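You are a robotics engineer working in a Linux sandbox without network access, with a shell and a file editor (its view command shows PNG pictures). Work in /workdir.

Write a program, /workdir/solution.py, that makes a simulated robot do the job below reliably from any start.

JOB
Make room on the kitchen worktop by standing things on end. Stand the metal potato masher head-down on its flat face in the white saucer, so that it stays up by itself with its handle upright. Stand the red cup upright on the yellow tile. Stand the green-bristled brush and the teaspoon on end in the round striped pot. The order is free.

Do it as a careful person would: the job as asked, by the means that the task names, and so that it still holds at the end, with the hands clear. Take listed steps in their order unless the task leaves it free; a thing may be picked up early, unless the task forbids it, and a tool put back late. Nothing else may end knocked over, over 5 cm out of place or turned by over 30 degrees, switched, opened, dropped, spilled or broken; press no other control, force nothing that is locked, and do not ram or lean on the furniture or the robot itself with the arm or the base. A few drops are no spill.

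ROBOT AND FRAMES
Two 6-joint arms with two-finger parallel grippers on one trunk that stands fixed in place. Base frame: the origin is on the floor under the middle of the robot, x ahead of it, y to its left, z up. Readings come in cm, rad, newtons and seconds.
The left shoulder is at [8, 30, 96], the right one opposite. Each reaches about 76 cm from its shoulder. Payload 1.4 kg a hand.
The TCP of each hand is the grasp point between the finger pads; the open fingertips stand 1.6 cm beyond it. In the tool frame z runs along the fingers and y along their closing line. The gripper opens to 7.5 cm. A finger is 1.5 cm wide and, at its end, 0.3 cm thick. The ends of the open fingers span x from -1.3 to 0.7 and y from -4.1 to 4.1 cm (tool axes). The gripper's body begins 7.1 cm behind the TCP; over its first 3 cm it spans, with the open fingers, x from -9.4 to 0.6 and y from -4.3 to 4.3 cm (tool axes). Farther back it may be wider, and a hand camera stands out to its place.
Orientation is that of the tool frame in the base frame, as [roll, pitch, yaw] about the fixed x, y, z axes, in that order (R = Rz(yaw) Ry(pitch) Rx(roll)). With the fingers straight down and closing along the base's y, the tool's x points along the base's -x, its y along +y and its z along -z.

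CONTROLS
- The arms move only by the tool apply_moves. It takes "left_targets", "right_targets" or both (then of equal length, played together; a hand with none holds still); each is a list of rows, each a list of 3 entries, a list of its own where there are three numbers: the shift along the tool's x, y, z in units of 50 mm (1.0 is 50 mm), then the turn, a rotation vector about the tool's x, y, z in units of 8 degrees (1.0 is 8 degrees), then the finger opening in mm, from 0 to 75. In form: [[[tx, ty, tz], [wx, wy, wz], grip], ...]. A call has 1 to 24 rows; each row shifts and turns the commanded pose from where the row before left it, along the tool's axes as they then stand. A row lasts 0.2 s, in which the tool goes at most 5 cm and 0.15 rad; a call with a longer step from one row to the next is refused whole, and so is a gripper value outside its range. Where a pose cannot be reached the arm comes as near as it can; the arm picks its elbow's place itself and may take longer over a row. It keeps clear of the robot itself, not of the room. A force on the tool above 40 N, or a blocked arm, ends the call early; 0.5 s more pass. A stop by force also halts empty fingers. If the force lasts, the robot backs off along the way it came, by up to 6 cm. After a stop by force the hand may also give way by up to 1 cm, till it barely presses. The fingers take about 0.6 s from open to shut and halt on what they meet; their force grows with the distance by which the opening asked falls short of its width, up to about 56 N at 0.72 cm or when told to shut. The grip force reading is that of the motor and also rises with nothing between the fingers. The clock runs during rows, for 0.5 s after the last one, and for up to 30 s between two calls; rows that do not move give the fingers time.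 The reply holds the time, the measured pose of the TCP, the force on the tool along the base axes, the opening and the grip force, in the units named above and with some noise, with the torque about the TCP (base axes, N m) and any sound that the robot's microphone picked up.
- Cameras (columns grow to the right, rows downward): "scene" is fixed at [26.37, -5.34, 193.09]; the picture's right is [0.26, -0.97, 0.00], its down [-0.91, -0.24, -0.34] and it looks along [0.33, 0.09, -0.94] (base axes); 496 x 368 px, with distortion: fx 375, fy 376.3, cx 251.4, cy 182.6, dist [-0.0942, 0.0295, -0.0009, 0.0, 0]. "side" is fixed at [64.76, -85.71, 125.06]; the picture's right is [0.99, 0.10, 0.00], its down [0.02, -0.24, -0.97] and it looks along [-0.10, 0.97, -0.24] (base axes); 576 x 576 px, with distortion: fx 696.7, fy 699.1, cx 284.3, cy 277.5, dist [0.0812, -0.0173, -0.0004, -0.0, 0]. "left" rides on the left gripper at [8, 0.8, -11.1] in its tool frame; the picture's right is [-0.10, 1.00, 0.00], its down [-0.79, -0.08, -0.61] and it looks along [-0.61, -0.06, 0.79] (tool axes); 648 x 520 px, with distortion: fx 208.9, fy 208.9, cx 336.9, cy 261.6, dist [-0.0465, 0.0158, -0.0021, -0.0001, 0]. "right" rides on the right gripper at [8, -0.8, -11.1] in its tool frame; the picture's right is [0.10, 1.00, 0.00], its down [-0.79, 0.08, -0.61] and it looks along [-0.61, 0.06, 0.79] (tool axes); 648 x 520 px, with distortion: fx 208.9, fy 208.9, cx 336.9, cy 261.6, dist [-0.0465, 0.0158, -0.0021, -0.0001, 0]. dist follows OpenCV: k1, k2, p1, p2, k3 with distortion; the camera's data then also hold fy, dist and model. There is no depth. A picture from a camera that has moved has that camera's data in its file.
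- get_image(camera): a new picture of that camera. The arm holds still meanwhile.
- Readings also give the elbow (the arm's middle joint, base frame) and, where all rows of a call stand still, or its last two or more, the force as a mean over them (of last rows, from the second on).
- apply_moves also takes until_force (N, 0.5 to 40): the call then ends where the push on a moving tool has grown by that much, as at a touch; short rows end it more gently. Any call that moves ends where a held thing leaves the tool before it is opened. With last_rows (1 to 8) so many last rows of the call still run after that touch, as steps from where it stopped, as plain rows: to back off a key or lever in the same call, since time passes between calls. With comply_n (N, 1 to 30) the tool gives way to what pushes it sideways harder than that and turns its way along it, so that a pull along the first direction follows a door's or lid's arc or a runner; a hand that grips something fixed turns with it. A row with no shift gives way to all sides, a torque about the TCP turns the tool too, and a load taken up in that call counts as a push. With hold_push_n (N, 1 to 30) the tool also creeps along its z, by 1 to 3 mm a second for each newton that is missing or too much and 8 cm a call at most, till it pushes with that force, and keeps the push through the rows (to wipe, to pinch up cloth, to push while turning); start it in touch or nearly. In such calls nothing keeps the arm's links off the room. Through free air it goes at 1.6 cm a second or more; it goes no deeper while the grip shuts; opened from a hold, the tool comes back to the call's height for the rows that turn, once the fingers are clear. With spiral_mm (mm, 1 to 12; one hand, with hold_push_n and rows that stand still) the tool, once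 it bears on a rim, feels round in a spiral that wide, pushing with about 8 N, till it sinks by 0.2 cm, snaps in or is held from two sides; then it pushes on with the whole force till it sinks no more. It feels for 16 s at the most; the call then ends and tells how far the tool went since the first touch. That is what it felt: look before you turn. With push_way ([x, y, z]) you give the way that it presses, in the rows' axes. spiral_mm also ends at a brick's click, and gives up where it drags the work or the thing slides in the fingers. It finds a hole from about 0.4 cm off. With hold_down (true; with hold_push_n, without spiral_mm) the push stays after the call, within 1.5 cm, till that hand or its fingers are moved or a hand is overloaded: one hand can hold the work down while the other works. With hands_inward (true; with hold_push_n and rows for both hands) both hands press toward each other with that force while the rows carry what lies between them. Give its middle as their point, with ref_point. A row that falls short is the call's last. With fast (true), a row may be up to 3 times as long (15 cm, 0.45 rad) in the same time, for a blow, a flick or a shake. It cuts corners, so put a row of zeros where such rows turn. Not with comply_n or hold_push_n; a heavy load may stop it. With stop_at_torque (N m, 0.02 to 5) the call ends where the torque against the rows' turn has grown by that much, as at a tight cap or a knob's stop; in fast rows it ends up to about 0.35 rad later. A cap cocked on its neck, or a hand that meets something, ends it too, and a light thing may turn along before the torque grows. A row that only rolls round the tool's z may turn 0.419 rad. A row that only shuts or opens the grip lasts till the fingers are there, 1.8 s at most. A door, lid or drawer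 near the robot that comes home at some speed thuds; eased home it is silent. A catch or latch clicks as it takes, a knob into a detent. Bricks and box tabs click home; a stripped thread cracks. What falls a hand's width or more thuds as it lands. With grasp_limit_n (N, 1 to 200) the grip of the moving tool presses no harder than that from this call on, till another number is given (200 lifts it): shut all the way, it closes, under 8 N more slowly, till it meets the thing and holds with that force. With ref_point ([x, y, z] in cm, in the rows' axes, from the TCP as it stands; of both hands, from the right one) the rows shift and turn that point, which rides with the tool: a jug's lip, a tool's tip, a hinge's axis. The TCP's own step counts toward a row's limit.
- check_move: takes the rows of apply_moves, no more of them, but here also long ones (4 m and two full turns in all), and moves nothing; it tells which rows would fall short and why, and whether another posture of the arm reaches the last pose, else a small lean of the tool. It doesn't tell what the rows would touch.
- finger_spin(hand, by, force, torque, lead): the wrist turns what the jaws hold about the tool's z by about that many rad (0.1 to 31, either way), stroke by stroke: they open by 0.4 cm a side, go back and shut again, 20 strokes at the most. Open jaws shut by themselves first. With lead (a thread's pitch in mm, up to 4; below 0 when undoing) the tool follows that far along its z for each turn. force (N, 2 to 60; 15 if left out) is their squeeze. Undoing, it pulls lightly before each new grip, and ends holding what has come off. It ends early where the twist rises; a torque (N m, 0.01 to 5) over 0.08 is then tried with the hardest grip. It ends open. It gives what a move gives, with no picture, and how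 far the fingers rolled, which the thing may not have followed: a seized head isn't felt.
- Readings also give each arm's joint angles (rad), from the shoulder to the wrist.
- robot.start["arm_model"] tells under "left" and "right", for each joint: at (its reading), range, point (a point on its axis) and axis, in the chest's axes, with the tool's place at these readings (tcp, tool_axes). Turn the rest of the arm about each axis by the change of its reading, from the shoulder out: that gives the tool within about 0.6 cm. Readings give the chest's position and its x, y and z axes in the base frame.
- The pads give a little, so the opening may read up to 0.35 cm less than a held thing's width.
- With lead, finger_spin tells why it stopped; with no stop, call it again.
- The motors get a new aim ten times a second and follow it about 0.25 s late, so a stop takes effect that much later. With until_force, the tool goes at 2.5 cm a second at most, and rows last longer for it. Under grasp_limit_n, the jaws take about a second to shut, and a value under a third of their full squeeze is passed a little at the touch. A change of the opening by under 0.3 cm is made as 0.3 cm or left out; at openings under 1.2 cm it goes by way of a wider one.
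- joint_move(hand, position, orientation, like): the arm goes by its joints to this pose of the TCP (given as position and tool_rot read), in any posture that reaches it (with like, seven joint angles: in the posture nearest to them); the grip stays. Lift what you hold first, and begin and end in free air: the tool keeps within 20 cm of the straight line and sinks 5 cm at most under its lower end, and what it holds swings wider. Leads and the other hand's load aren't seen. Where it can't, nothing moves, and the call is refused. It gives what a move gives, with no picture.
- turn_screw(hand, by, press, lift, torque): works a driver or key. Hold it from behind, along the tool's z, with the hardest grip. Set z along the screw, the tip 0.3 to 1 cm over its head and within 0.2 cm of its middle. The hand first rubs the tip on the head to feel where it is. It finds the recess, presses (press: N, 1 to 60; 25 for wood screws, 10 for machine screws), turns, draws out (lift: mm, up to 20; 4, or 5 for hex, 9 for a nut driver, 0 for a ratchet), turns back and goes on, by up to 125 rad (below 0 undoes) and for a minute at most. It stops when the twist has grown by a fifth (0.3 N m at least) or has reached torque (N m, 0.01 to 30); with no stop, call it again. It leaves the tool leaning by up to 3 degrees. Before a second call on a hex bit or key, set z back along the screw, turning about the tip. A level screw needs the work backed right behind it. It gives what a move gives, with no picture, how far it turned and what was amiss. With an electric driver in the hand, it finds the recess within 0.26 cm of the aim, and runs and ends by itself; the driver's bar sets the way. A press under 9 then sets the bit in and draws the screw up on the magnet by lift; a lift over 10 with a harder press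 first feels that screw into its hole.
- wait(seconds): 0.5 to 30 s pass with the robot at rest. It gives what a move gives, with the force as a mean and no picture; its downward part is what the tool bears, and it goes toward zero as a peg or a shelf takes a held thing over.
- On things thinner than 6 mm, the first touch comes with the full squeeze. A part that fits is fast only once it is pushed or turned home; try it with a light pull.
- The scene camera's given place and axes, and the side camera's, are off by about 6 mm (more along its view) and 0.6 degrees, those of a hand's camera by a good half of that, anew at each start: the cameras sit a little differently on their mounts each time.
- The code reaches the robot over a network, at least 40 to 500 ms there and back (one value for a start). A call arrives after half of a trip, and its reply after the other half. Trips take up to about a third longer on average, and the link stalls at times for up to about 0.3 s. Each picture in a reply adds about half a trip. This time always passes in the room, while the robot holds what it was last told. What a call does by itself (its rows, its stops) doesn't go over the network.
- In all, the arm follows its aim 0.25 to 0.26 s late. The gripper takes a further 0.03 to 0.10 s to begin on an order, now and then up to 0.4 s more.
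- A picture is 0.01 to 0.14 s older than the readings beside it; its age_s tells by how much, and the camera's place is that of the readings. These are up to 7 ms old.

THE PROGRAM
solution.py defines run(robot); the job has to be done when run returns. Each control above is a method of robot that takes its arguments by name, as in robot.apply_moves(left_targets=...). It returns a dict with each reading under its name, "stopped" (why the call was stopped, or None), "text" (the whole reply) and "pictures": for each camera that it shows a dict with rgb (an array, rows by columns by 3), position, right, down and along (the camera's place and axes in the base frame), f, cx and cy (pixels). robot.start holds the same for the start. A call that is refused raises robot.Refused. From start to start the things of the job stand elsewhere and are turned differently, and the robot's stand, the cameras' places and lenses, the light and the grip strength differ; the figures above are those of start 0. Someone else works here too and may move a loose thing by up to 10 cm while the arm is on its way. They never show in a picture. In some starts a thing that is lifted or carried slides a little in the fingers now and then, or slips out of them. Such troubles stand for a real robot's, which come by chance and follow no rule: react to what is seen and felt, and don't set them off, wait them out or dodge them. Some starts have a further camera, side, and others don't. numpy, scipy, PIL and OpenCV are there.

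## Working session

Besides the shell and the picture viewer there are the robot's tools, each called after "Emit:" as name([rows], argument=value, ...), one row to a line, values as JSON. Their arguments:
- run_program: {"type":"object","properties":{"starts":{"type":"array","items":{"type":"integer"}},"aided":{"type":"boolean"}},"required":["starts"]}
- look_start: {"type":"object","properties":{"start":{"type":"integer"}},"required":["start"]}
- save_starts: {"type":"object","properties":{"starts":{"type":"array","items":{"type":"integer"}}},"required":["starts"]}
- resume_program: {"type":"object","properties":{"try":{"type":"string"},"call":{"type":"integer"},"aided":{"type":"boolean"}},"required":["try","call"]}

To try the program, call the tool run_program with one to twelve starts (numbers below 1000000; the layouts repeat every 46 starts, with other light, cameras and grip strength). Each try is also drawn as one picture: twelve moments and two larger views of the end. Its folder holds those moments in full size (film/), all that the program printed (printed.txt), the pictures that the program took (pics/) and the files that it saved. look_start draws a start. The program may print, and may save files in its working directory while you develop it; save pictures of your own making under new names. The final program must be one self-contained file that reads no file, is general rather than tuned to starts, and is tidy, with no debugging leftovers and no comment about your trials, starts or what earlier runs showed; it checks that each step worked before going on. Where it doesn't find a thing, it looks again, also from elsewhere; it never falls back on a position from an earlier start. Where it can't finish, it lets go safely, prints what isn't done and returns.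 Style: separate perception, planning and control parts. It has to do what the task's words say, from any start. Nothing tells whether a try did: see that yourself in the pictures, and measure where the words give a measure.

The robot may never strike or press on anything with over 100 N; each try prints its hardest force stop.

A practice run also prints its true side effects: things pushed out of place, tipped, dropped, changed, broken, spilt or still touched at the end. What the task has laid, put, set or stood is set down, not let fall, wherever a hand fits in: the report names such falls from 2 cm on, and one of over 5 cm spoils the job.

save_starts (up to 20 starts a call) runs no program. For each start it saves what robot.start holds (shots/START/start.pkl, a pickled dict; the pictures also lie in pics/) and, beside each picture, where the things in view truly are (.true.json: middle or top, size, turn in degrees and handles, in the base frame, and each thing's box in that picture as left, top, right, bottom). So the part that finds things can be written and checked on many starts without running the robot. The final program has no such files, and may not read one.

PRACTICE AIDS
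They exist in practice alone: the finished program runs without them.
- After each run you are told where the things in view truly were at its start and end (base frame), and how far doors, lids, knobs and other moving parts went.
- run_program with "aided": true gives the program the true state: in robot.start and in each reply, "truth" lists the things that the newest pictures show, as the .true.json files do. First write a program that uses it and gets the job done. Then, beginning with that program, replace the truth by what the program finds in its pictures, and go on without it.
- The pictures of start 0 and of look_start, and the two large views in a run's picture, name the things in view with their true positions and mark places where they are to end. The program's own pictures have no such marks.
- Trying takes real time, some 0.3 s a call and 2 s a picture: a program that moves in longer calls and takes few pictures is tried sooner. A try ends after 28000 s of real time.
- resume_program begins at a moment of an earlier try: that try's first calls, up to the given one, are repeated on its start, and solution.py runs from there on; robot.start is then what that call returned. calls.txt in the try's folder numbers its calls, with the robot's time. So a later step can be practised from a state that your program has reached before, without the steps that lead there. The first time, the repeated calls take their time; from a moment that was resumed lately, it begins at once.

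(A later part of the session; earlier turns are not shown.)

```bash
cd /workdir; cat src/p6*.py
```

```text
# ======================================================================
# Perception: what is where
# ======================================================================

@dataclass(eq=False)
class Thing:
    """A shape with what is believed of it.

    play is the turn that a coarse search may be off by. pose is where it was last seen, with
    what support, and views are pictures taken since it last moved. While a hand holds it,
    grasp is its pose in that hand's tool frame.
    """
    shape: Shape
    play: float = 0.0
    pose: np.ndarray = None
    support: float = 0.0
    lost: bool = True
    stowed: bool = False
    views: list = field(default_factory=list)
    hand: str = None
    grasp: np.ndarray = None

    @property
    def name(self):
        return self.shape.name

    def points(self, pose=None):
        return apply(self.pose if pose is None else pose, self.shape.hull)

    def moved(self, pose):
        """How far any part of it is from where it would be at a pose."""
        return np.linalg.norm(self.points(pose) - self.points(), axis=1).max()

    def nearest_rest(self):
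        return self.shape.rests[np.argmax(self.shape.rests[:, 2, :3] @ self.pose[2, :3])]


class World:
    """Keeps track of the things."""

    AREA = ((28, -48), (85, 48))
    # Where things can lie, from the hob's front knob: up to its edge, the sink and the tins.
    BARE = ((-14.5, -71), (33, -4.8))
    TILE_TOP, SAUCER_FLOOR, POT_FLOOR, POT_RIM = 1.2, 0.45, 0.6, 11.9
    GUESSES, NEARBY = 40000, 13
    FOUND, LOST = 0.12, 0.08

    def __init__(self):
        self.hob = Thing(hob_shape(), 1 * DEG)
        self.pot = Thing(pot_shape())
        self.saucer = Thing(saucer_shape())
        self.tile = Thing(tile_shape(), 8 * DEG)
        self.masher = Thing(masher_shape(), 20 * DEG)
        self.cup = Thing(cup_shape(), 25 * DEG)
        self.brush = Thing(brush_shape(), 8 * DEG)
        self.spoon = Thing(spoon_shape(), 4 * DEG)
        self.loose = [self.pot, self.saucer, self.tile, self.masher, self.cup, self.brush, self.spoon]
        self.random = np.random.default_rng(0)

    def standing(self):
        return [thing for thing in self.loose if thing.pose is not None and not thing.hand]

    def bare(self):
        """Two corners of the free part of the worktop."""
        return np.array(self.BARE) + self.hob.pose[:2, 3]

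    def screens(self, *seen):
        """Balls that stand for the bulky things, other than those that are to be seen."""
        return [(apply(thing.pose, thing.shape.middle * UP), radius)
                for thing, radius in ((self.pot, 6.3), (self.cup, 3.7))
                if not (thing.lost or thing in seen)]

    def _fit(self, thing, views):
        return Fit([Sight(view, thing.shape, screens=self.screens(thing)) for view in views])

    def _settle(self, thing, fit):
        """The believed pose, moved a little along the worktop to fit."""
        pivot = shift(origin(thing.pose))
        return fit.refine(pivot, inverse(pivot) @ thing.pose, np.r_[0.2, 0.2, 0, 0, 0, thing.play / 4])

    def _height(self, places):
        """Height of what a cup or a masher would stand on at some places."""
        height = np.full(len(places), WORKTOP)
        for base, radius, top in ((self.tile, 5, self.TILE_TOP), (self.saucer, 3, self.SAUCER_FLOOR)):
            if base.pose is not None:
                height += top * (np.linalg.norm(places - base.pose[:2, 3], axis=1) < radius)
        return height

    def _guesses(self, thing, views, radius):
        """Pivots and resting poses for a thing, within a radius of where it was."""
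        low, high = self.AREA if self.hob.lost else self.bare()
        rests = thing.shape.rests if thing.pose is not None else thing.shape.rests[:1]
        if thing is self.spoon:
            others = [other for other in self.standing() if not (other.lost or other is thing)]
            mosaic = Mosaic(views, low, high, [other.points() for other in others])
            pivots, scores = mosaic.matches(thing.shape, 30)
            for other in others:
                gaps = other.shape.distance(apply(inverse(other.pose) @ pivots, thing.shape.hull))
                scores *= np.clip(np.median(gaps, 1) / 3, 0, 1) ** 0.5
            if thing.pose is not None:
                scores *= apart(pivots, thing.pose) < radius
            note("mosaic", pivots[np.argsort(-scores)[:3]], np.sort(scores)[::-1][:3])
            pivots = np.repeat(pivots[scores > max(0.3, 0.85 * scores.max())], len(rests), 0)
        else:
            places = self.random.uniform(low, high, (self.GUESSES * len(rests), 2))
            if thing.pose is not None:
                places = places[np.linalg.norm(places - thing.pose[:2, 3], axis=1) < radius]
            places = places[:self.GUESSES]
            heights = self._height(places) if thing in (self.cup, self.masher) else WORKTOP
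            headings = (thing.play > 2 * DEG) * self.random.uniform(-np.pi, np.pi, len(places))
            pivots = shift(*places.T, heights) @ turn("z", headings)
        return pivots, rests[np.arange(len(pivots)) % len(rests)]

    def _search(self, thing, views, radius):
        """The likeliest pose of a thing, and its support."""
        pivots, tails = self._guesses(thing, views, radius)
        if not len(pivots):
            return None, 0
        fit = self._fit(thing, sorted(views, key=lambda view: view.camera in HANDS))
        pose = fit.search(pivots, tails, np.r_[0.7, 0.7, 0, 0, 0, thing.play])
        seen, support = fit.focused(pose, 5).quality(pose)
        note("search", thing.name, pose, seen, support)
        return pose, support * (seen > 0.5)

    def _find(self, thing, fresh):
        """Search for a lost thing, the farther afield the longer it has been missed."""
        thing.views = fresh + thing.views[:10]
        pose, support = self._search(thing, thing.views, self.NEARBY + 3 * len(thing.views))
        if support > self.FOUND:
            thing.pose, thing.support, thing.lost = pose, support, False

    def _follow(self, thing, fresh, closely):
        """Check that a thing is still where it was or near by, and refine that."""
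        fit = self._fit(thing, fresh).focused(thing.pose, 3)
        seen, support = fit.quality(thing.pose)
        if seen < 0.3 or support > self.LOST and not closely:
            return
        pose = self._settle(thing, fit)
        support = fit.quality(pose)[1]
        note("follow", thing.name, pose, seen, support)
        if support < max(self.LOST, 0.6 * thing.support * closely):
            elsewhere, rival = self._search(thing, fresh, self.NEARBY)
            if rival > max(self.FOUND, 1.5 * support):
                pose, support = elsewhere, rival
        if support < self.LOST:
            thing.lost, thing.views = True, fresh
            return
        if thing.moved(pose) > 1:
            thing.pose, thing.views = pose, []
        fit = self._fit(thing, thing.views + fresh).focused(thing.pose, 5)
        thing.pose, thing.views = self._settle(thing, fit), [sight.view for sight in fit.sights]

    def update(self, fresh, wanted):
        """Follow the wanted things closely, and make sure of the others."""
        if self.hob.lost:
            self._find(self.hob, fresh)
        for thing in self.loose:
            if thing.hand or thing.stowed:
                continue
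            if not thing.lost:
                self._follow(thing, fresh, thing in wanted)
            elif thing in wanted or thing in (self.pot, self.masher):
                self._find(thing, fresh)
            else:
                thing.views = fresh + thing.views[:10]

    def above_rim(self, points):
        """Whether points are not hidden in the pot."""
        aside = np.linalg.norm(points[:, :2] - self.pot.pose[:2, 3], axis=1)
        return (aside > 6) | (points[:, 2] > WORKTOP + self.POT_RIM + 0.5)

    def set_down(self, thing, base):
        """Note that a thing has been let go of, on a base or on the bare worktop."""
        thing.hand, thing.views, thing.stowed = None, [], base is self.pot
        if not thing.stowed:
            rest = thing.nearest_rest()
            level = thing.pose @ inverse(rest)
            height = self._height(level[None, :2, 3])[0] if base else WORKTOP
            heading = np.arctan2(level[1, 0], level[0, 0])
            thing.pose = shift(*level[:2, 3], height) @ turn("z", heading) @ rest

    def drop(self, thing):
        """Note that a thing has left the hand by mishap."""
        self.set_down(thing, None)
        thing.lost = True

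    def in_place(self, thing):
        """Whether a thing has been seen to stand where the job wants it."""
        if thing.lost or thing.hand:
            return False
        if thing in (self.spoon, self.brush):
            return thing.stowed
        base, reach = (self.saucer, 1.2) if thing is self.masher else (self.tile, 2.5)
        return bool(not base.lost and thing.pose[2, 2] > 0.99 and apart(thing.pose, base.pose) < reach)

    def follow_grasp(self, thing, views, tool):
        """Measure how a held thing sits in the hand. It may have slid or turned between the pads."""
        fit = Fit([Sight(view, thing.shape, tool, self.screens(thing), False) for view in views])
        spread = np.r_[0.25, 0.15, 0.25, np.array([1, 2, 1]) * DEG]
        kept = fit.refine(np.eye(4), thing.grasp, spread, (3, 2, 1.5, 1.2, 1.2, 1.2), 64)
        slides = screw(self.random.normal(size=(6000, 6)) * [2.5, 0, 2.5, 0, 15 * DEG, 0])
        slides = slides[thing.shape.distance(origin(inverse(slides @ thing.grasp))) < 0.8][:500]
        slid = fit.search(slides, np.tile(thing.grasp, (len(slides), 1, 1)), 2 * spread)
        grasp = slid if fit.score(slid, 1.2) > 1.15 * max(fit.score(kept, 1.2), 0) + 2 else kept
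        seen, support = fit.quality(grasp)
        note("grasp", thing.name, tool @ grasp, seen, support, unscrew(grasp @ inverse(thing.grasp)),
             tool @ thing.grasp, tool @ kept, tool @ slid, fit.score(kept, 1.2), fit.score(slid, 1.2))
        if seen > 0.3 and support > self.LOST:
            thing.grasp = grasp


class Eyes:
    """Takes pictures, calibrates with them and tells the world."""

    def __init__(self, robot, motion):
        self.robot, self.motion = robot, motion
        self.world = World()
        self.lenses = {hand: View(hand, robot.start["pictures"][hand]) for hand in HANDS}
        self.calibration = Calibration({hand: inverse(motion.aim[hand]) @ self.lenses[hand].given
                                        for hand in HANDS})
        for hand in HANDS:
            self._hide_hand(self.lenses[hand])
        self.woods = {camera: [np.float32([5.15, 0.15, 0.2])] for camera in HANDS + ("scene",)}
        self.postures = {hand: Arm(hand).outlooks() for hand in HANDS}
        self.recent = []

    def balls(self, hand):
        links = self.calibration.arms[hand].links(self.motion.joints[hand])
        return Body.centres(links, self.motion.width[hand])

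    def tool(self, hand):
        return self.calibration.arms[hand].tool(self.motion.joints[hand])

    def _hide_hand(self, view):
        camera = inverse(self.calibration.mount(view.camera))
        blocks = Body.blocks(self.motion.width[view.camera])
        view.hidden |= view.shadow(apply(camera, block) for block in blocks)

    def picture(self, camera):
        """A new view; a hand's is taken again if its arm had not come to rest."""
        for _ in range(3):
            reply = self.robot.get_image(camera=camera)
            view = View(camera, reply["pictures"][camera])
            self.calibration.place(view)
            if camera not in HANDS or self.motion.rests_at(camera, view.joints):
                break
        for hand in HANDS:
            part = Body.LINKS if hand == camera else slice(None)
            view.hide_balls(self.balls(hand)[part], Body.RADII[part] + 0.3)
        if camera in HANDS:
            self._hide_hand(view)
        view.balance(np.median(self.woods[camera], 0))
        self.woods[camera].append(view.wood)
        self.calibration.add(view)
        self.recent.append(view)
        note("picture", camera, view, reply.get("truth"))
        return view

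    def _measure_fingertips(self, hand):
        """Tell the calibration where a hand's camera sees the open fingers."""
        view = copy.copy(self.lenses[hand])
        shots = [other.rgb for other in self.calibration.views if other.camera == hand]
        view.rgb = np.mean(shots, 0).astype(np.uint8)
        view.pose, view.hidden = self.calibration.mounts[hand], np.zeros_like(view.hidden)
        fit = Fit([Sight(view, fingers_shape())])
        tip = 1.6 * UP
        pose = fit.refine(np.eye(4), np.eye(4), np.r_[np.full(3, 0.3), np.zeros(3)],
                          (5, 4, 3, 2, 1.5, 1.2, 1.2), 300)
        note("fingers", hand, pose, *fit.quality(pose))
        if fit.quality(pose)[1] > World.FOUND:
            self.calibration.fingertips[hand] = tip, apply(inverse(view.pose) @ pose, tip)

    def calibrate(self):
        """The first calibration and search, from varied pictures taken with open hands."""
        for hand in HANDS:
            self._measure_fingertips(hand)
        self.calibration.adjust([0.05, 0.03, 0.02, 0.01, 0.006, 0.004, 0.003, 0.003])
        self.world.update(list(self.recent), self.world.loose)

    def look(self, cameras, *wanted):
        """Take pictures and bring the world up to date."""
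        while self.recent:
            self.recent.pop().cache = None
        known = len(self.calibration.views)
        fresh = [self.picture(camera) for camera in cameras]
        if len(self.calibration.views) > known:
            self.calibration.adjust([0.006, 0.003])
            for view in fresh:
                self.calibration.place(view)
        for thing in self.world.loose:
            if thing.hand:
                thing.pose = self.tool(thing.hand) @ thing.grasp
        self.world.update(fresh, wanted)
        self.recent += [view for thing in self.world.loose for view in thing.views]
        return fresh
```

```bash
cd /workdir; cat src/p7*.py
```

```text
# ======================================================================
# Planning: free space, routes and viewpoints
# ======================================================================

class Space:
    """Where one arm can go, as things stand."""

    FAR = 1e3
    # Boxes around the fixed kitchen, from the hob's front knob: the worktop, the hob, its
    # knobs and grates, what stands along the wall, the boiler, the tap and the side counter.
    KITCHEN = np.array([((-14.7, -FAR, -FAR), (FAR, FAR, 0)), ((-7.3, -5.3, -FAR), (FAR, FAR, 0.8)),
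                        ((-1.8, -1.8, -FAR), (FAR, 1.8, 3.6)), ((-5, 7, -FAR), (FAR, FAR, 6)),
                        ((30, -FAR, -FAR), (FAR, FAR, FAR)), ((8, -FAR, 43), (FAR, FAR, FAR)),
                        ((16, -FAR, -FAR), (FAR, -86, FAR)), ((-FAR, -FAR, -FAR), (FAR, -101, FAR))])
    TRUNK = np.array([((-FAR, -FAR, -FAR), (12, FAR, 99))])
    UNSEEN = np.array([((28, -FAR, -FAR), (FAR, FAR, 104)), ((48, -FAR, -FAR), (FAR, FAR, FAR)),
                       ((-FAR, -FAR, -FAR), (FAR, -62, FAR))])
    PADDING = np.where(np.arange(len(Body.RADII)) < len(Body.RADII) + Body.FINGERS.start, 0.8, 0)
    BRUSH_IN_POT = np.array([((-8, -8, 9), (8, 8, 22))])
    MARGIN, STEP = 3.0, 1.5

    def __init__(self, eyes, hand, other_balls=None):
        world = eyes.world
        self.eyes, self.hand, self.arm = eyes, hand, eyes.calibration.arms[hand]
        self.things = [thing for thing in world.standing() if not thing.stowed]
        self.load = next((thing for thing in world.loose if thing.hand == hand), None)
        self.other = eyes.balls(opposite(hand)) if other_balls is None else other_balls
        boxes = [self.TRUNK]
        if world.hob.pose is not None:
            boxes.append(self.KITCHEN + origin(world.hob.pose))
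        if any(thing.pose is None for thing in (world.hob, world.masher, world.pot)):
            boxes.append(self.UNSEEN)
        if world.brush.stowed:
            boxes.append(self.BRUSH_IN_POT + origin(world.pot.pose))
        self.boxes = np.concatenate(boxes)
        self.random = np.random.default_rng(0)

    def room(self, points, ignore=()):
        """Distance from points to the nearest obstacle, the other arm included."""
        flat = points.reshape(-1, 3).astype(np.float32)
        axes = np.ascontiguousarray(flat.T)
        gaps = np.full(len(flat), self.FAR, np.float32)
        for low, high in self.boxes[..., None].astype(np.float32):
            gaps = np.minimum(gaps, np.maximum(low - axes, axes - high).max(0))

        def near(cloud, reach):
            low, high = np.float32([cloud.min(0) - reach, cloud.max(0) + reach])[..., None]
            return np.flatnonzero(((axes > low) & (axes < high)).all(0))

        for thing in self.things:
            if thing not in ignore:
                some = near(thing.points(), 9)
                local = apply(inverse(thing.pose).astype(np.float32), flat[some])
                gaps[some] = np.minimum(gaps[some], thing.shape.distance(local))
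        some = near(self.other, 14)
        radii = np.resize(Body.RADII, len(self.other)) + 2
        gaps[some] = np.minimum(gaps[some], (cdist(flat[some], self.other) - radii).min(1))
        return gaps.reshape(points.shape[:-1])

    def clearance(self, q, opening, load=None, ignore=()):
        """Least gap around the arm, and around the points of a load in its tool frame."""
        links = self.arm.links(q)
        gaps = self.room(Body.centres(links, opening), ignore) - Body.RADII - self.PADDING
        if load is not None:
            gaps = np.concatenate([gaps, self.room(apply(links[-1], load), ignore)], -1)
        return np.where(self.arm.leeway(q) > -0.02, gaps.min(-1), -self.FAR)

    def _free(self, start, goal, opening, load, margin):
        """Whether a straight path in joint space keeps a margin, which may narrow toward its ends."""
        path = subdivide(start, goal, lambda q: Body.centres(self.arm.links(q), opening), self.STEP)
        gaps = self.clearance(path, opening, load)
        steps = np.arange(len(path))
        wanted = np.minimum(gaps[0] + 0.05 * steps, gaps[-1] + 0.05 * steps[::-1]) - 0.3
        return np.all(gaps >= np.minimum(wanted, margin))

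    def _escapes(self, q):
        """Postures with the tool raised, or drawn back toward the shoulder."""
        tool = self.arm.tool(q)
        inward = unit((self.arm.base - origin(tool)) * (1, 1, 0))
        back, up = grid((0, 6, 13), (0, 4, 9, 16))
        tools = shift(back[1:, None] * inward + up[1:, None] * UP) @ tool
        return np.clip(self.arm.joints(tools), self.arm.LOW + 0.02, self.arm.HIGH - 0.02)

    def route(self, start, goal, opening):
        """Corners of a short free path in joint space, or None.

        Stops are scattered around the straight path. Those that can be reached from either end
        are collected, the nearest first, until two of them can be joined.
        """
        load = None if self.load is None else apply(self.load.grasp, self.load.shape.hull)
        if self._free(start, goal, opening, load, self.MARGIN):
            return [goal]
        shares, scales = self.random.uniform((0, 0.05), (1, 0.8), (1000, 2)).T[..., None]
        stops = start + shares * (goal - start) + scales * self.random.normal(size=(1000, 6))
        stops = stops[self.arm.leeway(stops) > 0.05]
        stops = stops[self.clearance(stops, opening, load) > self.MARGIN]
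        weights = np.array([2, 2, 1.5, 1, 1, 0.5])
        stops = stops[np.argsort(cdist(stops * weights, np.array([start, goal]) * weights).sum(1))]
        escapes = np.stack([self._escapes(start), self._escapes(goal)], 1).reshape(-1, 6)
        escapes = escapes[self.clearance(escapes, opening, load) > self.MARGIN / 2]
        stops = np.concatenate([stops[:6], escapes, stops[6:40], stops[40::6]])
        for margin in (self.MARGIN, self.MARGIN / 2.5):
            trees = [[start]], [[goal]]
            for stop in stops:
                links = [next((branch for branch in tree[:6]
                               if self._free(branch[-1], stop, opening, load, margin)), None)
                         for tree in trees]
                if links[0] and links[1]:
                    return links[0][1:] + [stop] + links[1][::-1]
                for tree, link in zip(trees, links):
                    if link:
                        tree.insert(1, link + [stop])
        return None

    def viewpoints(self, points, direction, screens, unlike=()):
        """Postures whose camera sees the points, best first.

        Good ones are close, lie in the direction from the points and differ from those in unlike.
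        """
        q, tools = self.eyes.postures[self.hand]
        cameras = tools @ self.eyes.calibration.mount(self.hand)
        lens = self.eyes.lenses[self.hand]
        clear = cv2.erode(np.float32(~lens.hidden), np.ones((25, 25)), borderValue=0)
        shown = sample(clear, lens.pixels(apply(inverse(cameras), points))) > 0.5
        q, cameras, shown = (a[shown.mean(1) > 0.6] for a in (q, cameras, shown))
        eye = origin(cameras)[:, None]
        rays = unit(points - eye)
        own = Body.centres(self.arm.links(q), 7.5)[:, Body.LINKS]
        shown &= ~overlaps(rays, own - eye, Body.RADII[Body.LINKS] + 0.5)
        shown &= ~overlaps(rays, self.other - eye, np.resize(Body.RADII, len(self.other)) + 0.3)
        for centre, radius in screens:
            shown &= in_sight(points - eye, (centre - eye), radius)
        toward = eye[:, 0] - points.mean(0)
        cost = np.maximum(np.linalg.norm(toward, axis=1), 20) * (2 - unit(toward) @ unit(direction))
        cost += 120 * (1 - shown.mean(1)) + 2 * np.abs(q - self.eyes.motion.joints[self.hand]).max(1)
        for earlier in unlike:
            cost += 40 * np.exp(-np.sum((q - earlier) ** 2, 1) / 1.5)
        q = q[np.argsort(cost)[:1500]]
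        return q[self.clearance(q, 7.5) > self.MARGIN]


# ======================================================================
# Planning: grasps and placements
# ======================================================================

APPROACH, LIFT, RETREAT = 7.0, 3.0, 6.0


@dataclass
class Hold:
    """Ways to grip a thing, with the width that the fingers must pass and a cost.

    tools are the tool's poses in the thing's frame before the fingers shut, seated after.
    Holds of one kind end up seated alike.
    """
    tools: np.ndarray
    seated: np.ndarray
    width: np.ndarray
    cost: np.ndarray
    kind: np.ndarray

    def __getitem__(self, index):
        return Hold(*(values[index] for values in vars(self).values()))

    def cheapest(self):
        """The cheapest possible hold of each kind."""
        order = ranked(self.cost)
        return self[order[np.sort(np.unique(self.kind[order], return_index=True)[1])]]


def ranked(cost):
    """The numbers of the finite costs, lowest first."""
    return np.argsort(cost)[:np.isfinite(cost).sum()]


def strain(arm, q):
    """A cost that grows toward the joints' ends, and is infinite beyond them."""
    leeway = arm.leeway(q)
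    return np.where(leeway > 0.02, 1.5 * np.clip(1 - leeway / 0.3, 0, 1) ** 2, np.inf)


def crowding(gap, least):
    """A cost that grows as a gap narrows, and is infinite below the least."""
    return np.where(gap >= least, 2 * np.clip(1 - (gap - least) / 1.2, 0, 1) ** 2, np.inf)


def spread_for(width):
    """The opening with which the fingers pass over a width."""
    return np.minimum(width + 2.0, 7.5)


def pinches(thing, places, closings, slants, depth=0.0):
    """Holds at places (x, y, z, width, cost), from all round each closing direction.

    closings turn the closing line from the thing's y about its z. slants (a pose and a cost
    each) set the hand askew, which the fingers straighten out as they shut. The place comes to
    lie depth beyond the TCP, or as much more as the worktop demands.
    """
    places = np.array(places, float)
    skews, skew_costs = map(np.array, zip(*slants))
    p, closing, angle, s = grid(range(len(places)), np.array(closings) * DEG,
                                np.arange(0, 360, 5) * DEG, range(len(slants)))
    aimed = turn("z", closing) @ turn("y", angle)
    tools = shift(places[p, :3]) @ skews[s] @ aimed
    height, down, aslant = (thing.pose @ tools)[:, 2, [3, 2, 1]].T * np.c_[[1, -1, 1]]
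    tip_z, tip_radius = Body.FINGER[0, 1:]
    missing = WORKTOP + tip_radius + np.abs(aslant) * places[p, 3] / 2 - height
    depths = np.maximum(depth, tip_z + missing / np.maximum(down, 0.1))
    back = shift(0, 0, -depths)
    hold = Hold(tools @ back, shift(places[p, :3]) @ aimed @ back, places[p, 3],
                places[p, 4] + skew_costs[s], np.arange(len(p)) // len(slants))
    return hold[(depths < 1.5) & (down > -0.1)]


def holds(world, thing):
    """All ways to grip a thing as it lies or stands now."""
    if thing is world.cup:
        return pinches(thing, [(0, 0, 3.8, 6.3, 0), (0, 0, 4.5, 6.3, 0.2), (0, 0, 5.1, 6.4, 0.8)],
                       range(0, 360, 15), [(np.eye(4), 0)], 0.2)
    if thing is world.masher:
        edgewise = abs(thing.pose[2, 1]) > 0.7
        places = [(0, 0, z, 2.0, abs(z - 16) / 10) for z in np.arange(11, 23, 1.5)]
        return pinches(thing, places, (90, 270) if edgewise else (0, 180),
                       [(turn("z", a * DEG), (a / 25) ** 2) for a in range(-30, 31, 6)])
    slants = [(turn("z", a * DEG) @ turn("x", b * DEG), (a / 12) ** 2 + (b / 8) ** 2)
              for a in (-16, -8, 0, 8, 16) for b in (-14, -7, 0, 7, 14)]
    if thing is world.brush:
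        places = [(x, 0, 0.55, 1.9, 0) for x in (-7, -5, -4, -3, -1, 1)]
        places += [(2.2, 0, 0.55, 2.3, 0), (3.6, 0, 0.55, 3.4, 0.3), (5.2, 0, 0.55, 3.4, 0.5)]
    else:
        places = [(-5.5, 0, 0.18, 0.7, 0.8), (-4.7, 0, 0.27, 0.7, 0.3), (-4, 0, 0.35, 0.7, 0),
                  (-3.2, 0, 0.5, 0.7, 0), (-2.4, 0, 0.63, 0.7, 0), (0, 0, 1.0, 0.45, 0.5),
                  (4.8, 0, 1.0, 2.9, 2)]
    return pinches(thing, places, (0, 180), slants)


def pick_costs(space, thing, poses, hold):
    """What it costs an arm to approach, grip and lift a thing at poses, one for each hold."""
    tools = poses @ hold.tools
    stops = [tools @ shift(0, 0, -back) for back in (0, 2.5, APPROACH)] + [shift(LIFT * UP) @ tools]
    q = space.arm.joints(np.stack(stops, 1))
    cost = strain(space.arm, q).max(1)
    for width in np.unique(hold.width[np.isfinite(cost)]):
        some = np.flatnonzero((hold.width == width) & np.isfinite(cost))
        opening = spread_for(width)
        into_thing = hold.tools[some] @ inverse(tools[some])
        balls = apply(into_thing[:, None], Body.centres(space.arm.links(q[some, :2]), opening))
        to_thing = thing.shape.distance(balls) - Body.RADII - space.PADDING
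        # Judged a little higher too, since the fingertips may touch the worktop.
        raised = space.arm.joints(shift(0.9 * UP) @ tools[some])
        cost[some] += crowding(space.clearance(raised, opening, ignore=[thing]), 0.3)
        cost[some] += crowding(space.clearance(q[some, 0], opening, ignore=[thing]), -0.6) / 10
        cost[some] += crowding(space.clearance(q[some, 2], 7.5, ignore=[thing]), 1.0) / 2
        cost[some] += crowding(to_thing.min((1, 2)), 0.1) / 2
    return cost


@dataclass
class Berth:
    """Where a thing is to stand on a base. It comes in from above, and is checked at some stops.

    At the end it is pressed down a little. stances are its upright poses, with costs. Each of the
    variants is an offset and a lean along the hand's heading, a height to let go at, and a cost.
    """
    base: Thing
    floor: float
    stops: tuple
    press: float
    stances: list
    variants: np.ndarray

    @property
    def centre(self):
        return origin(self.base.pose) + self.floor * UP

    def placements(self, thing, hold):
        """Tool poses that set a thing down here: the holds' numbers, the poses and the costs."""
        numbers, tools, costs = [], [], []
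        heading, variant = grid(np.arange(-100, 101, 8) * DEG, range(len(self.variants)))
        aside, lean, height, cost = self.variants[variant].T
        for stance, stance_cost in self.stances:
            points = apply(stance, thing.shape.hull)
            foot = points[points[:, 2] < points[:, 2].min() + 0.5]
            low, high = foot.min(0), foot.max(0)
            held = shift(-np.r_[(low + high)[:2] / 2, low[2]]) @ stance @ hold.seated
            forward = held[:, :3, 2] * (1, 1, 0) - 0.01 * held[:, :3, 0]
            facing_ahead = turn("z", -np.arctan2(forward[:, 1], forward[:, 0]))
            raised = height + np.abs(np.sin(lean)) * (high - low)[:2].min() / 2
            spots = shift(self.centre) @ turn("z", heading) @ shift(aside, 0, raised) @ turn("y", lean)
            fitting = np.flatnonzero(held[:, 2, 2] < 0.2)
            tools.append((spots @ (facing_ahead @ held)[fitting, None]).reshape(-1, 4, 4))
            numbers.append(np.repeat(fitting, len(spots)))
            costs.append(np.tile(cost + stance_cost, len(fitting)))
        return np.concatenate(numbers), np.concatenate(tools), np.concatenate(costs)


def berth(world, thing):
    """Where the job wants a thing."""
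    upright = [(np.eye(4), 0)]
    if thing is world.masher:
        return Berth(world.saucer, world.SAUCER_FLOOR, (6.0, 2.0), 0.4, upright, np.zeros((1, 4)))
    if thing is world.cup:
        aside, lean = grid((0, -1, -1.8), np.array([0, -6, -12]) * DEG)
        return Berth(world.tile, world.TILE_TOP, (LIFT,), 1.3, upright,
                     np.c_[aside, lean, 0 * lean, aside ** 2 + 15 * np.abs(lean)])
    # The spoon is to lean away from the hand, which leaves the near side to the brush.
    ends, best_aside, best_lean = ((0, 1), 0.7, 6 * DEG) if thing is world.spoon else ((1.5, 0), -0.7, 0)
    stances = [(turn("y", side * 90 * DEG), cost) for side, cost in zip((1, -1), ends)]
    aside, lean, height = grid((-0.7, 0, 0.7), np.array([-6, 0, 6]) * DEG, (0.2, 0.8, 1.4))
    cost = np.abs(aside - best_aside) + 5 * np.abs(lean - best_lean) + 1.5 * height
    return Berth(world.pot, world.POT_FLOOR, (world.POT_RIM + 1.5, world.POT_RIM - 4), 0, stances,
                 np.c_[aside, lean, height, cost])


@dataclass
class Layby:
    """Poses on the bare worktop, with costs, in which a thing may be laid down for a new grip."""
    poses: np.ndarray
    costs: np.ndarray
    base, centre, stops, press = None, WORKTOP * UP, (LIFT,), 0.4

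    def placements(self, thing, hold):
        numbers, spots = grid(np.arange(len(hold.cost)), np.arange(len(self.poses)))
        return numbers, self.poses[spots] @ hold.seated[numbers], self.costs[spots]


def best_placements(space, thing, place, hold, near=None):
    """The holds with which an arm can set a thing down, cheapest first, and their tool poses."""
    found = []
    for some in batches(len(hold.cost), 30):
        numbers, tools, cost = place.placements(thing, hold[some])
        q = space.arm.joints(tools)
        cost = cost + hold.cost[some[numbers]] + 0.3 * np.abs(q[:, 4:]).sum(1) + strain(space.arm, q)
        if near is not None:
            cost += 2 * np.abs(q - near).max(1)
        best = ranked(cost)[:3000]
        found.append((some[numbers[best]], tools[best], cost[best]))
    numbers, tools, cost = map(np.concatenate, zip(*found))
    opening = spread_for(np.median(hold.width)) if len(hold.width) else 0

    def along(some, rises, least):
        """The cost of the way in and out for some placements."""
        path = shift(rises[:, None] * UP) @ tools[some, None]
        q = space.arm.joints(np.concatenate([path, tools[some, None] @ shift(0, 0, -RETREAT)], 1))
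        points = apply(path @ inverse(hold.seated[numbers[some], None]), thing.shape.hull[:20])
        points[..., 2] = np.maximum(points[..., 2], place.centre[2] + 1.5)
        gaps = space.clearance(q, opening, ignore=[thing]).min(1)
        return (strain(space.arm, q).max(1) + crowding(gaps, least)
                + crowding(space.room(points, ignore=[thing]).min((1, 2)), 0.2))

    total = np.full(len(cost), np.inf)
    hopeful = ranked(cost)[:12000]
    lift = 0.9 * (place.base is None)
    for some in (hopeful[run] for run in batches(len(hopeful), 500)):
        if len(some) and cost[some[0]] < total.min() + 1.5:
            total[some] = cost[some] + along(some, np.array([lift]), 0.3)
    some = ranked(total)[:700]
    total = cost[some] + along(some, np.linspace(lift, place.stops[0], int(place.stops[0] // 3) + 1), 0.3)
    order = ranked(total)
    order = order[np.sort(np.unique(numbers[some[order]], return_index=True)[1])]
    return replace(hold[numbers[some[order]]], cost=total[order]), tools[some[order]]


@dataclass
class Plan:
    """One hand takes a thing with a hold and sets it down at a place."""
    hand: str
    hold: Hold
    place: object


class Planner:
    """Chooses hand and hold for a thing. It may go by way of a layby, for a better grip."""

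    DETOUR = 2.5

    def __init__(self, eyes, rests):
        self.eyes, self.world, self.rests = eyes, eyes.world, rests
        self.random = np.random.default_rng(0)

    def _spaces(self):
        """Each arm's free space while the other one rests."""
        arms = self.eyes.calibration.arms
        return [Space(self.eyes, hand, Body.centres(arms[other].links(self.rests[other]), 7.5))
                for hand, other in zip(HANDS, HANDS[::-1])]

    def _free_poses(self, thing, rest, count):
        """Poses on the bare worktop that leave room around a thing."""
        low, high = self.world.bare()
        places = self.random.uniform(low, high, (count, 2))
        poses = shift(*places.T, WORKTOP) @ turn("z", self.random.uniform(-np.pi, np.pi, count)) @ rest
        points = apply(poses, thing.shape.hull)
        free = ((points[..., :2] > low + 2.5) & (points[..., :2] < high - 2.5)).all((1, 2))
        for other in self.world.standing():
            if other is not thing:
                free &= other.shape.distance(apply(inverse(other.pose), points)).min(1) > 2.5
        return poses[free]

    def _layby(self, thing, hold, spaces):
        """The poses from which a thing can best be taken to its berth."""
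        poses = self._free_poses(thing, thing.nearest_rest(), 4000)
        costs = np.full(len(poses), np.inf)
        for space in spaces:
            good = best_placements(space, thing, berth(self.world, thing), hold.cheapest())[0][:25]
            for n, cost in enumerate(good.cost):
                picks = pick_costs(space, thing, poses, good[np.full(len(poses), n)])
                costs = np.minimum(costs, picks + cost)
        best = ranked(costs)[:60]
        return Layby(poses[best], costs[best] + self.DETOUR)

    def anywhere(self, thing):
        """A layby for a held thing that can't go where it should."""
        poses = [self._free_poses(thing, rest, 2000) for rest in thing.shape.rests]
        return Layby(np.concatenate(poses), 5.0 * (np.arange(sum(map(len, poses))) >= len(poses[0])))

    def plans(self, thing, may_detour):
        """Plans for a thing, cheapest first."""
        hold, spaces = holds(self.world, thing), self._spaces()
        picks = [replace(hold, cost=hold.cost + pick_costs(space, thing, thing.pose, hold)).cheapest()
                 for space in spaces]

        def toward(place):
            found = [best_placements(space, thing, place, pick)[0] for space, pick in zip(spaces, picks)]
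            return [Plan(hand, good[n], place) for hand, good in zip(HANDS, found)
                    for n in range(len(good.cost))]

        plans = toward(berth(self.world, thing))
        if not plans or may_detour and min(plan.hold.cost for plan in plans) > 2 * self.DETOUR:
            plans += toward(self._layby(thing, hold, spaces))
        return sorted(plans, key=lambda plan: plan.hold.cost)
```

```bash
cd /workdir; cat src/p8*.py src/p9*.py
```

```text
# ======================================================================
# Control: moving the arms and the fingers
# ======================================================================

class Motion:
    """Moves the arms, in terms of their joint readings, and works the fingers.

    aim and opening are what is commanded, joints and width what is read. The joints trail
    their command by their friction; sense is the way in which each one last went.
    """

    ROWS, ROW_LIMITS = 24, (4.5, 0.14)
    FRICTION, REVERSAL, MOST_LAG = np.array([2.5, 9, 5, 4.5, 3, 3]) / 1000, 0.006, 0.06

    def __init__(self, robot):
        self.robot = robot
        self.arms = {hand: Arm(hand) for hand in HANDS}
        self.joints, self.width = {}, {}
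        self.aim = self._read(robot.start)
        self.opening = {hand: 7.5 for hand in HANDS}
        self.sense = {hand: np.zeros(6) for hand in HANDS}

    def _read(self, reply):
        poses = {}
        for hand in HANDS:
            poses[hand] = shift(reply[hand + "_position"])
            poses[hand][:3, :3] = Rotation.from_euler("xyz", reply[hand + "_tool_rot"]).as_matrix()
            self.joints[hand] = self.arms[hand].joints(poses[hand])
            self.width[hand] = reply[hand + "_grip_width"]
        return poses

    def _play(self, hand, poses, openings):
        """One call, with a row for each pose."""
        steps = unscrew(inverse(np.concatenate([[self.aim[hand]], poses[:-1]])) @ poses)
        rows = [[(step[:3] / 5).tolist(), (step[3:] / (8 * DEG)).tolist(), 10 * float(opening)]
                for step, opening in zip(steps, np.broadcast_to(openings, len(steps)))]
        try:
            reply = self.robot.apply_moves(**{hand + "_targets": rows})
        except self.robot.Refused as refusal:
            raise Setback(f"a move was refused: {refusal}") from refusal
        read = self._read(reply)
        note("move", hand, poses[-1], rows[-1][2], reply)
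        self.opening[hand] = rows[-1][2] / 10
        self.aim[hand] = read[hand] if reply["stopped"] else poses[-1]
        if reply["stopped"]:
            self.sense[hand] = np.zeros(6)
            raise Setback(f"the {hand} arm was stopped: {reply['stopped']}")

    def _commands(self, hand, path):
        """What to command so that the joints follow a dense path from where they are."""
        arm, senses = self.arms[hand], [self.sense[hand]]
        for step in np.diff([self.joints[hand], *path], axis=0):
            senses.append(np.clip(senses[-1] + step / self.REVERSAL, -1, 1))
        self.sense[hand] = senses[-1]
        aimed = arm.joints(self.aim[hand])
        lag = np.clip(aimed - self.joints[hand], -self.MOST_LAG, self.MOST_LAG)
        commands = path + lag + self.FRICTION * (np.array(senses[1:]) - senses[0])
        return np.clip([aimed, *commands], arm.LOW, arm.HIGH)

    def follow(self, hand, path, pace):
        """Go along a dense path of postures, easing in and out."""
        commands = self._commands(hand, path)
        poses = self.arms[hand].tool(commands)
        steps = np.linalg.norm(unscrew(inverse(poses[:-1]) @ poses[1:]).reshape(-1, 2, 3), axis=2)
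        marks = np.r_[0, np.cumsum(np.max(steps / self.ROW_LIMITS, axis=1) / pace + 1e-6)]
        calls = int(marks[-1] // (self.ROWS - 3)) + 1
        rows = np.arange(int(marks[-1] / calls) + 3)
        shares = np.cumsum(np.minimum(3, 1 + np.minimum(rows, rows[::-1])))
        for call in range(calls):
            at = marks[-1] * (call + shares / shares[-1]) / calls
            postures = np.stack([np.interp(at, marks, joint) for joint in commands.T], 1)
            self._play(hand, self.arms[hand].tool(postures), self.opening[hand])

    def travel(self, hand, corners, pace=1.0):
        """Go straight in joint space from corner to corner."""
        for corner in corners:
            self.follow(hand, np.linspace(self.joints[hand], corner, 41)[1:], pace)

    def miss(self, hand, q):
        return offset(*self.arms[hand].tool([q, self.joints[hand]]))

    def rests_at(self, hand, q):
        """Whether an arm, found at these joint readings, has stood still since its last ones."""
        still = self.miss(hand, q) < 0.35
        if not still:
            self.joints[hand] = q
        return still

    def holds_something(self, hand):
        return self.opening[hand] == 0 and self.width[hand] > 0.1

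    def _fingers(self, hand, openings):
        self._play(hand, np.tile(self.aim[hand], (len(openings), 1, 1)), openings)

    def grip(self, hand, width):
        """Close in slowly on something about so wide, then squeeze."""
        closing = np.arange(self.opening[hand], max(width, 1.2) - 0.3, -0.5)[1:]
        self._fingers(hand, [*closing, 0, 0])

    def release(self, hand, opening):
        """Ease the squeeze, then open slowly."""
        first = min(max(self.width[hand], 0.9) + 0.3, opening)
        self._fingers(hand, [*np.arange(first, opening - 0.3, 0.6), opening, opening])


class Handler:
    """Picks things up and sets them down, watching as it goes."""

    PACE_WITH_LOAD, PACE_NEAR = 0.6, 0.25
    CLOSE, BLOCKED = 0.25, 1.3

    def __init__(self, motion, eyes):
        self.motion, self.eyes, self.world = motion, eyes, eyes.world
        self.rests = {hand: arm.joints(tool_pose([30, 47 * arm.side, 113], 35 * DEG * arm.side, 45 * DEG))
                      for hand, arm in motion.arms.items()}

    def arm(self, hand):
        return self.eyes.calibration.arms[hand]

    def go(self, hand, q):
        """Travel along a free route. An empty hand opens on the way."""
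        space = Space(self.eyes, hand)
        if not space.load:
            self.motion.opening[hand] = 7.5
        route = space.route(self.motion.joints[hand], q, self.motion.width[hand] if space.load else 7.5)
        if route is None:
            raise Setback(f"no free way for the {hand} arm")
        self.motion.travel(hand, route, self.PACE_WITH_LOAD if space.load else 1.0)

    def rest(self, hand):
        if self.motion.miss(hand, self.rests[hand]) > 3:
            self.go(hand, self.rests[hand])

    def glide(self, hand, goal, corrections=0):
        """Move the tool straight to a pose; gives how far it stays off."""
        start = self.eyes.tool(hand)
        shares = np.linspace(0, 1, 21)[1:, None]
        path = self.arm(hand).joints(start @ screw(shares * unscrew(inverse(start) @ goal)))
        if offset(start, goal) > self.CLOSE:
            self.motion.follow(hand, path, self.PACE_NEAR)
        for _ in range(corrections):
            if self.CLOSE < self.motion.miss(hand, path[-1]) < 2 * self.BLOCKED:
                self.motion.follow(hand, path[-1:], self.PACE_NEAR)
        return offset(self.eyes.tool(hand), goal)

    def reach(self, hand, goal, corrections=1):
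        if self.glide(hand, goal, corrections) > self.BLOCKED:
            raise Setback(f"the {hand} hand does not get to where it should")

    def watch(self, hand, points, direction, screens=(), keep_off=None, unlike=()):
        """Bring a hand's camera to where it sees the points; false if there is no way."""
        space = Space(self.eyes, hand, keep_off)
        for q in space.viewpoints(points, direction, screens, unlike)[:4]:
            with contextlib.suppress(Setback):
                self.go(hand, q)
                return True
        return False

    def _sight(self, thing, planned, cameras):
        """Look at a thing that is about to be gripped."""
        self.eyes.look(cameras, thing)
        if thing.lost or thing.moved(planned) > 1.2:
            raise Setback(f"the {thing.name} is not where it was")

    def pick(self, hand, thing, hold):
        planned, opening = thing.pose, spread_for(hold.width)
        self.rest(opposite(hand))
        self.go(hand, self.arm(hand).joints(planned @ hold.tools @ shift(0, 0, -APPROACH)))
        self._sight(thing, planned, [hand, "scene"])
        self.motion.opening[hand] = opening
        try:
            self.reach(hand, thing.pose @ hold.tools @ shift(0, 0, -2.5))
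            self._sight(thing, planned, [hand])
            self.reach(hand, thing.pose @ hold.tools, 2)
            self.motion.grip(hand, hold.width)
            note("gripped", thing.name, hand, self.motion.width[hand], self.eyes.tool(hand), inverse(hold.seated))
            if not self.motion.holds_something(hand) or self.motion.width[hand] > opening - 0.4:
                raise Setback(f"the fingers did not close on the {thing.name}")
        except Setback:
            self.back_off(hand, opening)
            raise
        along, _, deeper = origin(inverse(self.eyes.tool(hand)) @ thing.pose @ hold.tools)
        thing.hand, thing.grasp = hand, shift(along, 0, deeper) @ inverse(hold.seated)
        self.glide(hand, shift(LIFT * UP) @ self.eyes.tool(hand), 1)

    def back_off(self, hand, opening):
        """Open the fingers and draw them back along themselves."""
        self.motion.release(hand, opening)
        self.glide(hand, self.eyes.tool(hand) @ shift(0, 0, -RETREAT))

    def placement(self, thing, place):
        """The tool pose with which to set the held thing down, or None."""
        hand, other = thing.hand, opposite(thing.hand)
        seated = inverse(thing.grasp)[None]
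        hold = Hold(seated, seated, np.array([self.motion.width[hand]]), np.zeros(1), np.zeros(1))
        rest = Body.centres(self.arm(other).links(self.rests[other]), 7.5)
        tools = best_placements(Space(self.eyes, hand, rest), thing, place, hold,
                                self.motion.joints[hand])[1]
        return tools[0] if len(tools) else None

    def _watch_placing(self, thing, down, heights):
        """Bring the free hand's camera to see a placing from the side."""
        hand, other = thing.hand, opposite(thing.hand)
        path = np.array([shift(height * UP) @ down for height in heights]
                        + [down, down @ shift(0, 0, -RETREAT)])
        balls = Body.centres(self.arm(hand).links(self.arm(hand).joints(path)), 3.0)
        points = apply(path[:-1] @ thing.grasp, thing.shape.hull[:10]).reshape(-1, 3)
        side = unit(np.cross(down[:3, 2], UP) + 0.01 * Y)
        side *= np.sign(side @ (self.arm(other).base - origin(down)))
        self.watch(other, points[self.world.above_rim(points)], side + 0.5 * UP,
                   self.world.screens(thing), balls.reshape(-1, 3))

    def _check_placing(self, thing, place, cameras, measure):
        """Look at a held thing and at its base."""
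        if not self.motion.holds_something(thing.hand):
            raise Setback(f"the {thing.name} is no longer in the hand")
        views = self.eyes.look(cameras, place.base)
        if measure:
            self.world.follow_grasp(thing, views, self.eyes.tool(thing.hand))
        if place.base and place.base.lost:
            raise Setback(f"the {place.base.name} is not where it was")

    def put(self, thing, place, down):
        """Carry a thing to a place and set it down there, with the tool at about the pose down."""
        hand, other = thing.hand, opposite(thing.hand)
        stance = shift(-place.centre) @ down @ thing.grasp
        hover = shift(place.stops[0] * UP) @ down
        if offset(self.eyes.tool(hand), hover) > 5:
            self.rest(other)
        self.go(hand, self.arm(hand).joints(hover))
        measure = thing is not self.world.cup
        if measure:
            self._watch_placing(thing, down, place.stops)
        aim = down
        try:
            for n, height in enumerate(place.stops):
                if n:
                    self.reach(hand, shift(height * UP) @ aim)
                self._check_placing(thing, place, [other] * measure + [hand] + ["scene"] * (n == 0),
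                                    measure)
                aim = shift(place.centre) @ stance @ inverse(thing.grasp)
                if offset(aim, down) > 2.2:
                    raise Setback(f"the {thing.name} or its place has shifted")
                self.reach(hand, shift(height * UP) @ aim)
        except Setback:
            if self.motion.holds_something(hand):
                tool = self.eyes.tool(hand)
                self.glide(hand, shift(max(hover[2, 3] - tool[2, 3], 0) * UP) @ tool)
            raise
        self.glide(hand, shift(-place.press * UP) @ aim, place.press == 0)
        self.let_go(thing, place.base)

    def let_go(self, thing, base):
        hand = thing.hand
        thing.pose = self.eyes.tool(hand) @ thing.grasp
        note("release", thing.name, thing.pose)
        self.world.set_down(thing, base)
        self.back_off(hand, spread_for(max(self.motion.width[hand], 0.7)))


# ======================================================================
# The job
# ======================================================================

class Job:
    """Surveys the worktop, then stands each thing in its place until all are seen there."""

    ATTEMPTS, SEARCHES = 10, 8
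    # For each look of the survey: the middle of a patch of worktop, and the way to the camera.
    SURVEY = (((60, 15), (-1, 1, 1)), ((45, 15), (-0.3, 0, 1)), ((65, -5), (-1, 0, 0.5)),
              ((50, 0), (-1, -0.5, 1)), ((75, 10), (-1, 0, 0.3)))

    def __init__(self, robot):
        self.motion = Motion(robot)
        self.eyes = Eyes(robot, self.motion)
        self.world = self.eyes.world
        self.handler = Handler(self.motion, self.eyes)
        self.planner = Planner(self.eyes, self.handler.rests)
        self.things = [self.world.masher, self.world.cup, self.world.spoon, self.world.brush]
        self.visited = {hand: [] for hand in HANDS}
        self.attempts, self.searches = collections.Counter(), collections.Counter()
        self.random = np.random.default_rng(0)

    def view_from(self, hand, centre, direction):
        """Take a hand to a new viewpoint on a patch of the worktop."""
        patch = ring(12, WORKTOP, 8)[0] + [*centre, 0]
        if self.handler.watch(hand, patch, direction, unlike=self.visited[hand]):
            self.visited[hand].append(self.motion.joints[hand])

    def survey(self):
        for hand, arm in self.motion.arms.items():
            raised = tool_pose([29, 30 * arm.side, max(100, self.motion.aim[hand][2, 3])], 0, 0)
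            self.motion.travel(hand, [arm.joints(raised), self.handler.rests[hand]])
        self.eyes.picture("scene")
        for hand, arm in self.motion.arms.items():
            mirror = np.array([1, arm.side, 1])
            self.eyes.picture(hand)
            for centre, direction in self.SURVEY:
                self.view_from(hand, centre * mirror[:2], direction * mirror)
                self.eyes.picture(hand)
            self.handler.rest(hand)
        self.eyes.calibrate()

    def seek(self, thing):
        """Look for a lost thing from more and more places."""
        while thing.lost:
            self.searches[thing] += 1
            if self.searches[thing] > self.SEARCHES:
                raise Setback(f"the {thing.name} is not to be found")
            centre = self.random.uniform((45, -25), (70, 25))
            if thing.pose is not None and self.searches[thing] % 3:
                centre = thing.pose[:2, 3]
            free = [hand for hand in HANDS if not any(held.hand == hand for held in self.things)]
            hand = free[int(centre[1] + self.random.normal(0, 10) < 0) % len(free)]
            self.view_from(hand, centre, UP + self.random.normal(size=3) / 2)
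            self.eyes.look([hand], thing)
            self.handler.rest(hand)
            if thing.lost:
                self.eyes.look(["scene"], thing)
        self.searches[thing] = 0

    def take(self, thing):
        """Pick a thing up; gives the place that the grip was chosen for."""
        plans = self.planner.plans(thing, may_detour=self.attempts[thing] < self.ATTEMPTS - 3)
        if not plans:
            self.attempts[thing] += self.ATTEMPTS // 2
            raise Setback(f"no way to take the {thing.name}")
        plan = plans[0]
        note("plan", thing.name, plan.hand, plan.hold, plan.place.base is not None)
        self.handler.pick(plan.hand, thing, plan.hold)
        return plan.place

    def put(self, thing, *places):
        """Set a held thing down at the first of the places that it can get to."""
        for place in places:
            down = self.handler.placement(thing, place)
            if down is not None:
                return self.handler.put(thing, place, down)
        raise Setback(f"the {thing.name} can't be set down as it sits in the hand")

    def move(self, thing):
        """Take a thing to its berth, or to a layby from which it can get there."""
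        goal = berth(self.world, thing)
        for needed in (self.world.hob, goal.base, thing):
            self.seek(needed)
        if self.world.in_place(thing):
            return
        hand = thing.hand
        place = goal if hand else self.take(thing)
        hand = thing.hand
        self.put(thing, place, self.planner.anywhere(thing))
        self.eyes.look([hand, opposite(hand), "scene"], thing, goal.base)

    def recover(self):
        """After a setback: see to a hand that has lost its load, clear the view and look anew."""
        for thing in self.things:
            if thing.hand and not self.motion.holds_something(thing.hand):
                hand = thing.hand
                thing.pose = self.eyes.tool(hand) @ thing.grasp
                self.world.drop(thing)
                with contextlib.suppress(Setback):
                    self.handler.back_off(hand, 3.0)
                self.eyes.look([hand], thing)
        if not any(thing.hand for thing in self.things):
            self.park()

    def park(self):
        for hand in HANDS:
            with contextlib.suppress(Setback):
                self.handler.rest(hand)
        self.eyes.look(["scene"])

    def give_up(self, thing):
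        """Get rid of a held thing safely."""
        for _ in range(3):
            if thing.hand:
                try:
                    self.put(thing, self.planner.anywhere(thing))
                except Setback:
                    self.recover()
        if thing.hand:
            tool = self.eyes.tool(thing.hand)
            height = thing.points(tool @ thing.grasp)[:, 2].min() - WORKTOP
            with contextlib.suppress(Setback):
                self.handler.glide(thing.hand, shift(-height * UP) @ tool)
            with contextlib.suppress(Setback):
                self.handler.let_go(thing, None)

    def due(self):
        """The things that are still to be moved, a held one first."""
        things = [thing for thing in self.things if not self.world.in_place(thing)
                  and self.attempts[thing] < self.ATTEMPTS and self.searches[thing] <= self.SEARCHES]
        return sorted(things, key=lambda thing: not thing.hand)

    def run(self):
        self.survey()
        while self.due():
            thing = self.due()[0]
            self.attempts[thing] += 1
            try:
                self.move(thing)
            except Setback as setback:
                print(f"Setback: {setback}.")
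                note("setback", str(setback))
                self.recover()
            if thing not in self.due():
                self.give_up(thing)
            if not self.due():
                self.park()
        undone = [thing.name for thing in self.things if not self.world.in_place(thing)]
        print("Not done: " + ", ".join(undone) if undone else "All four things stand in their places.")


def run(robot):
    Job(robot).run()
```

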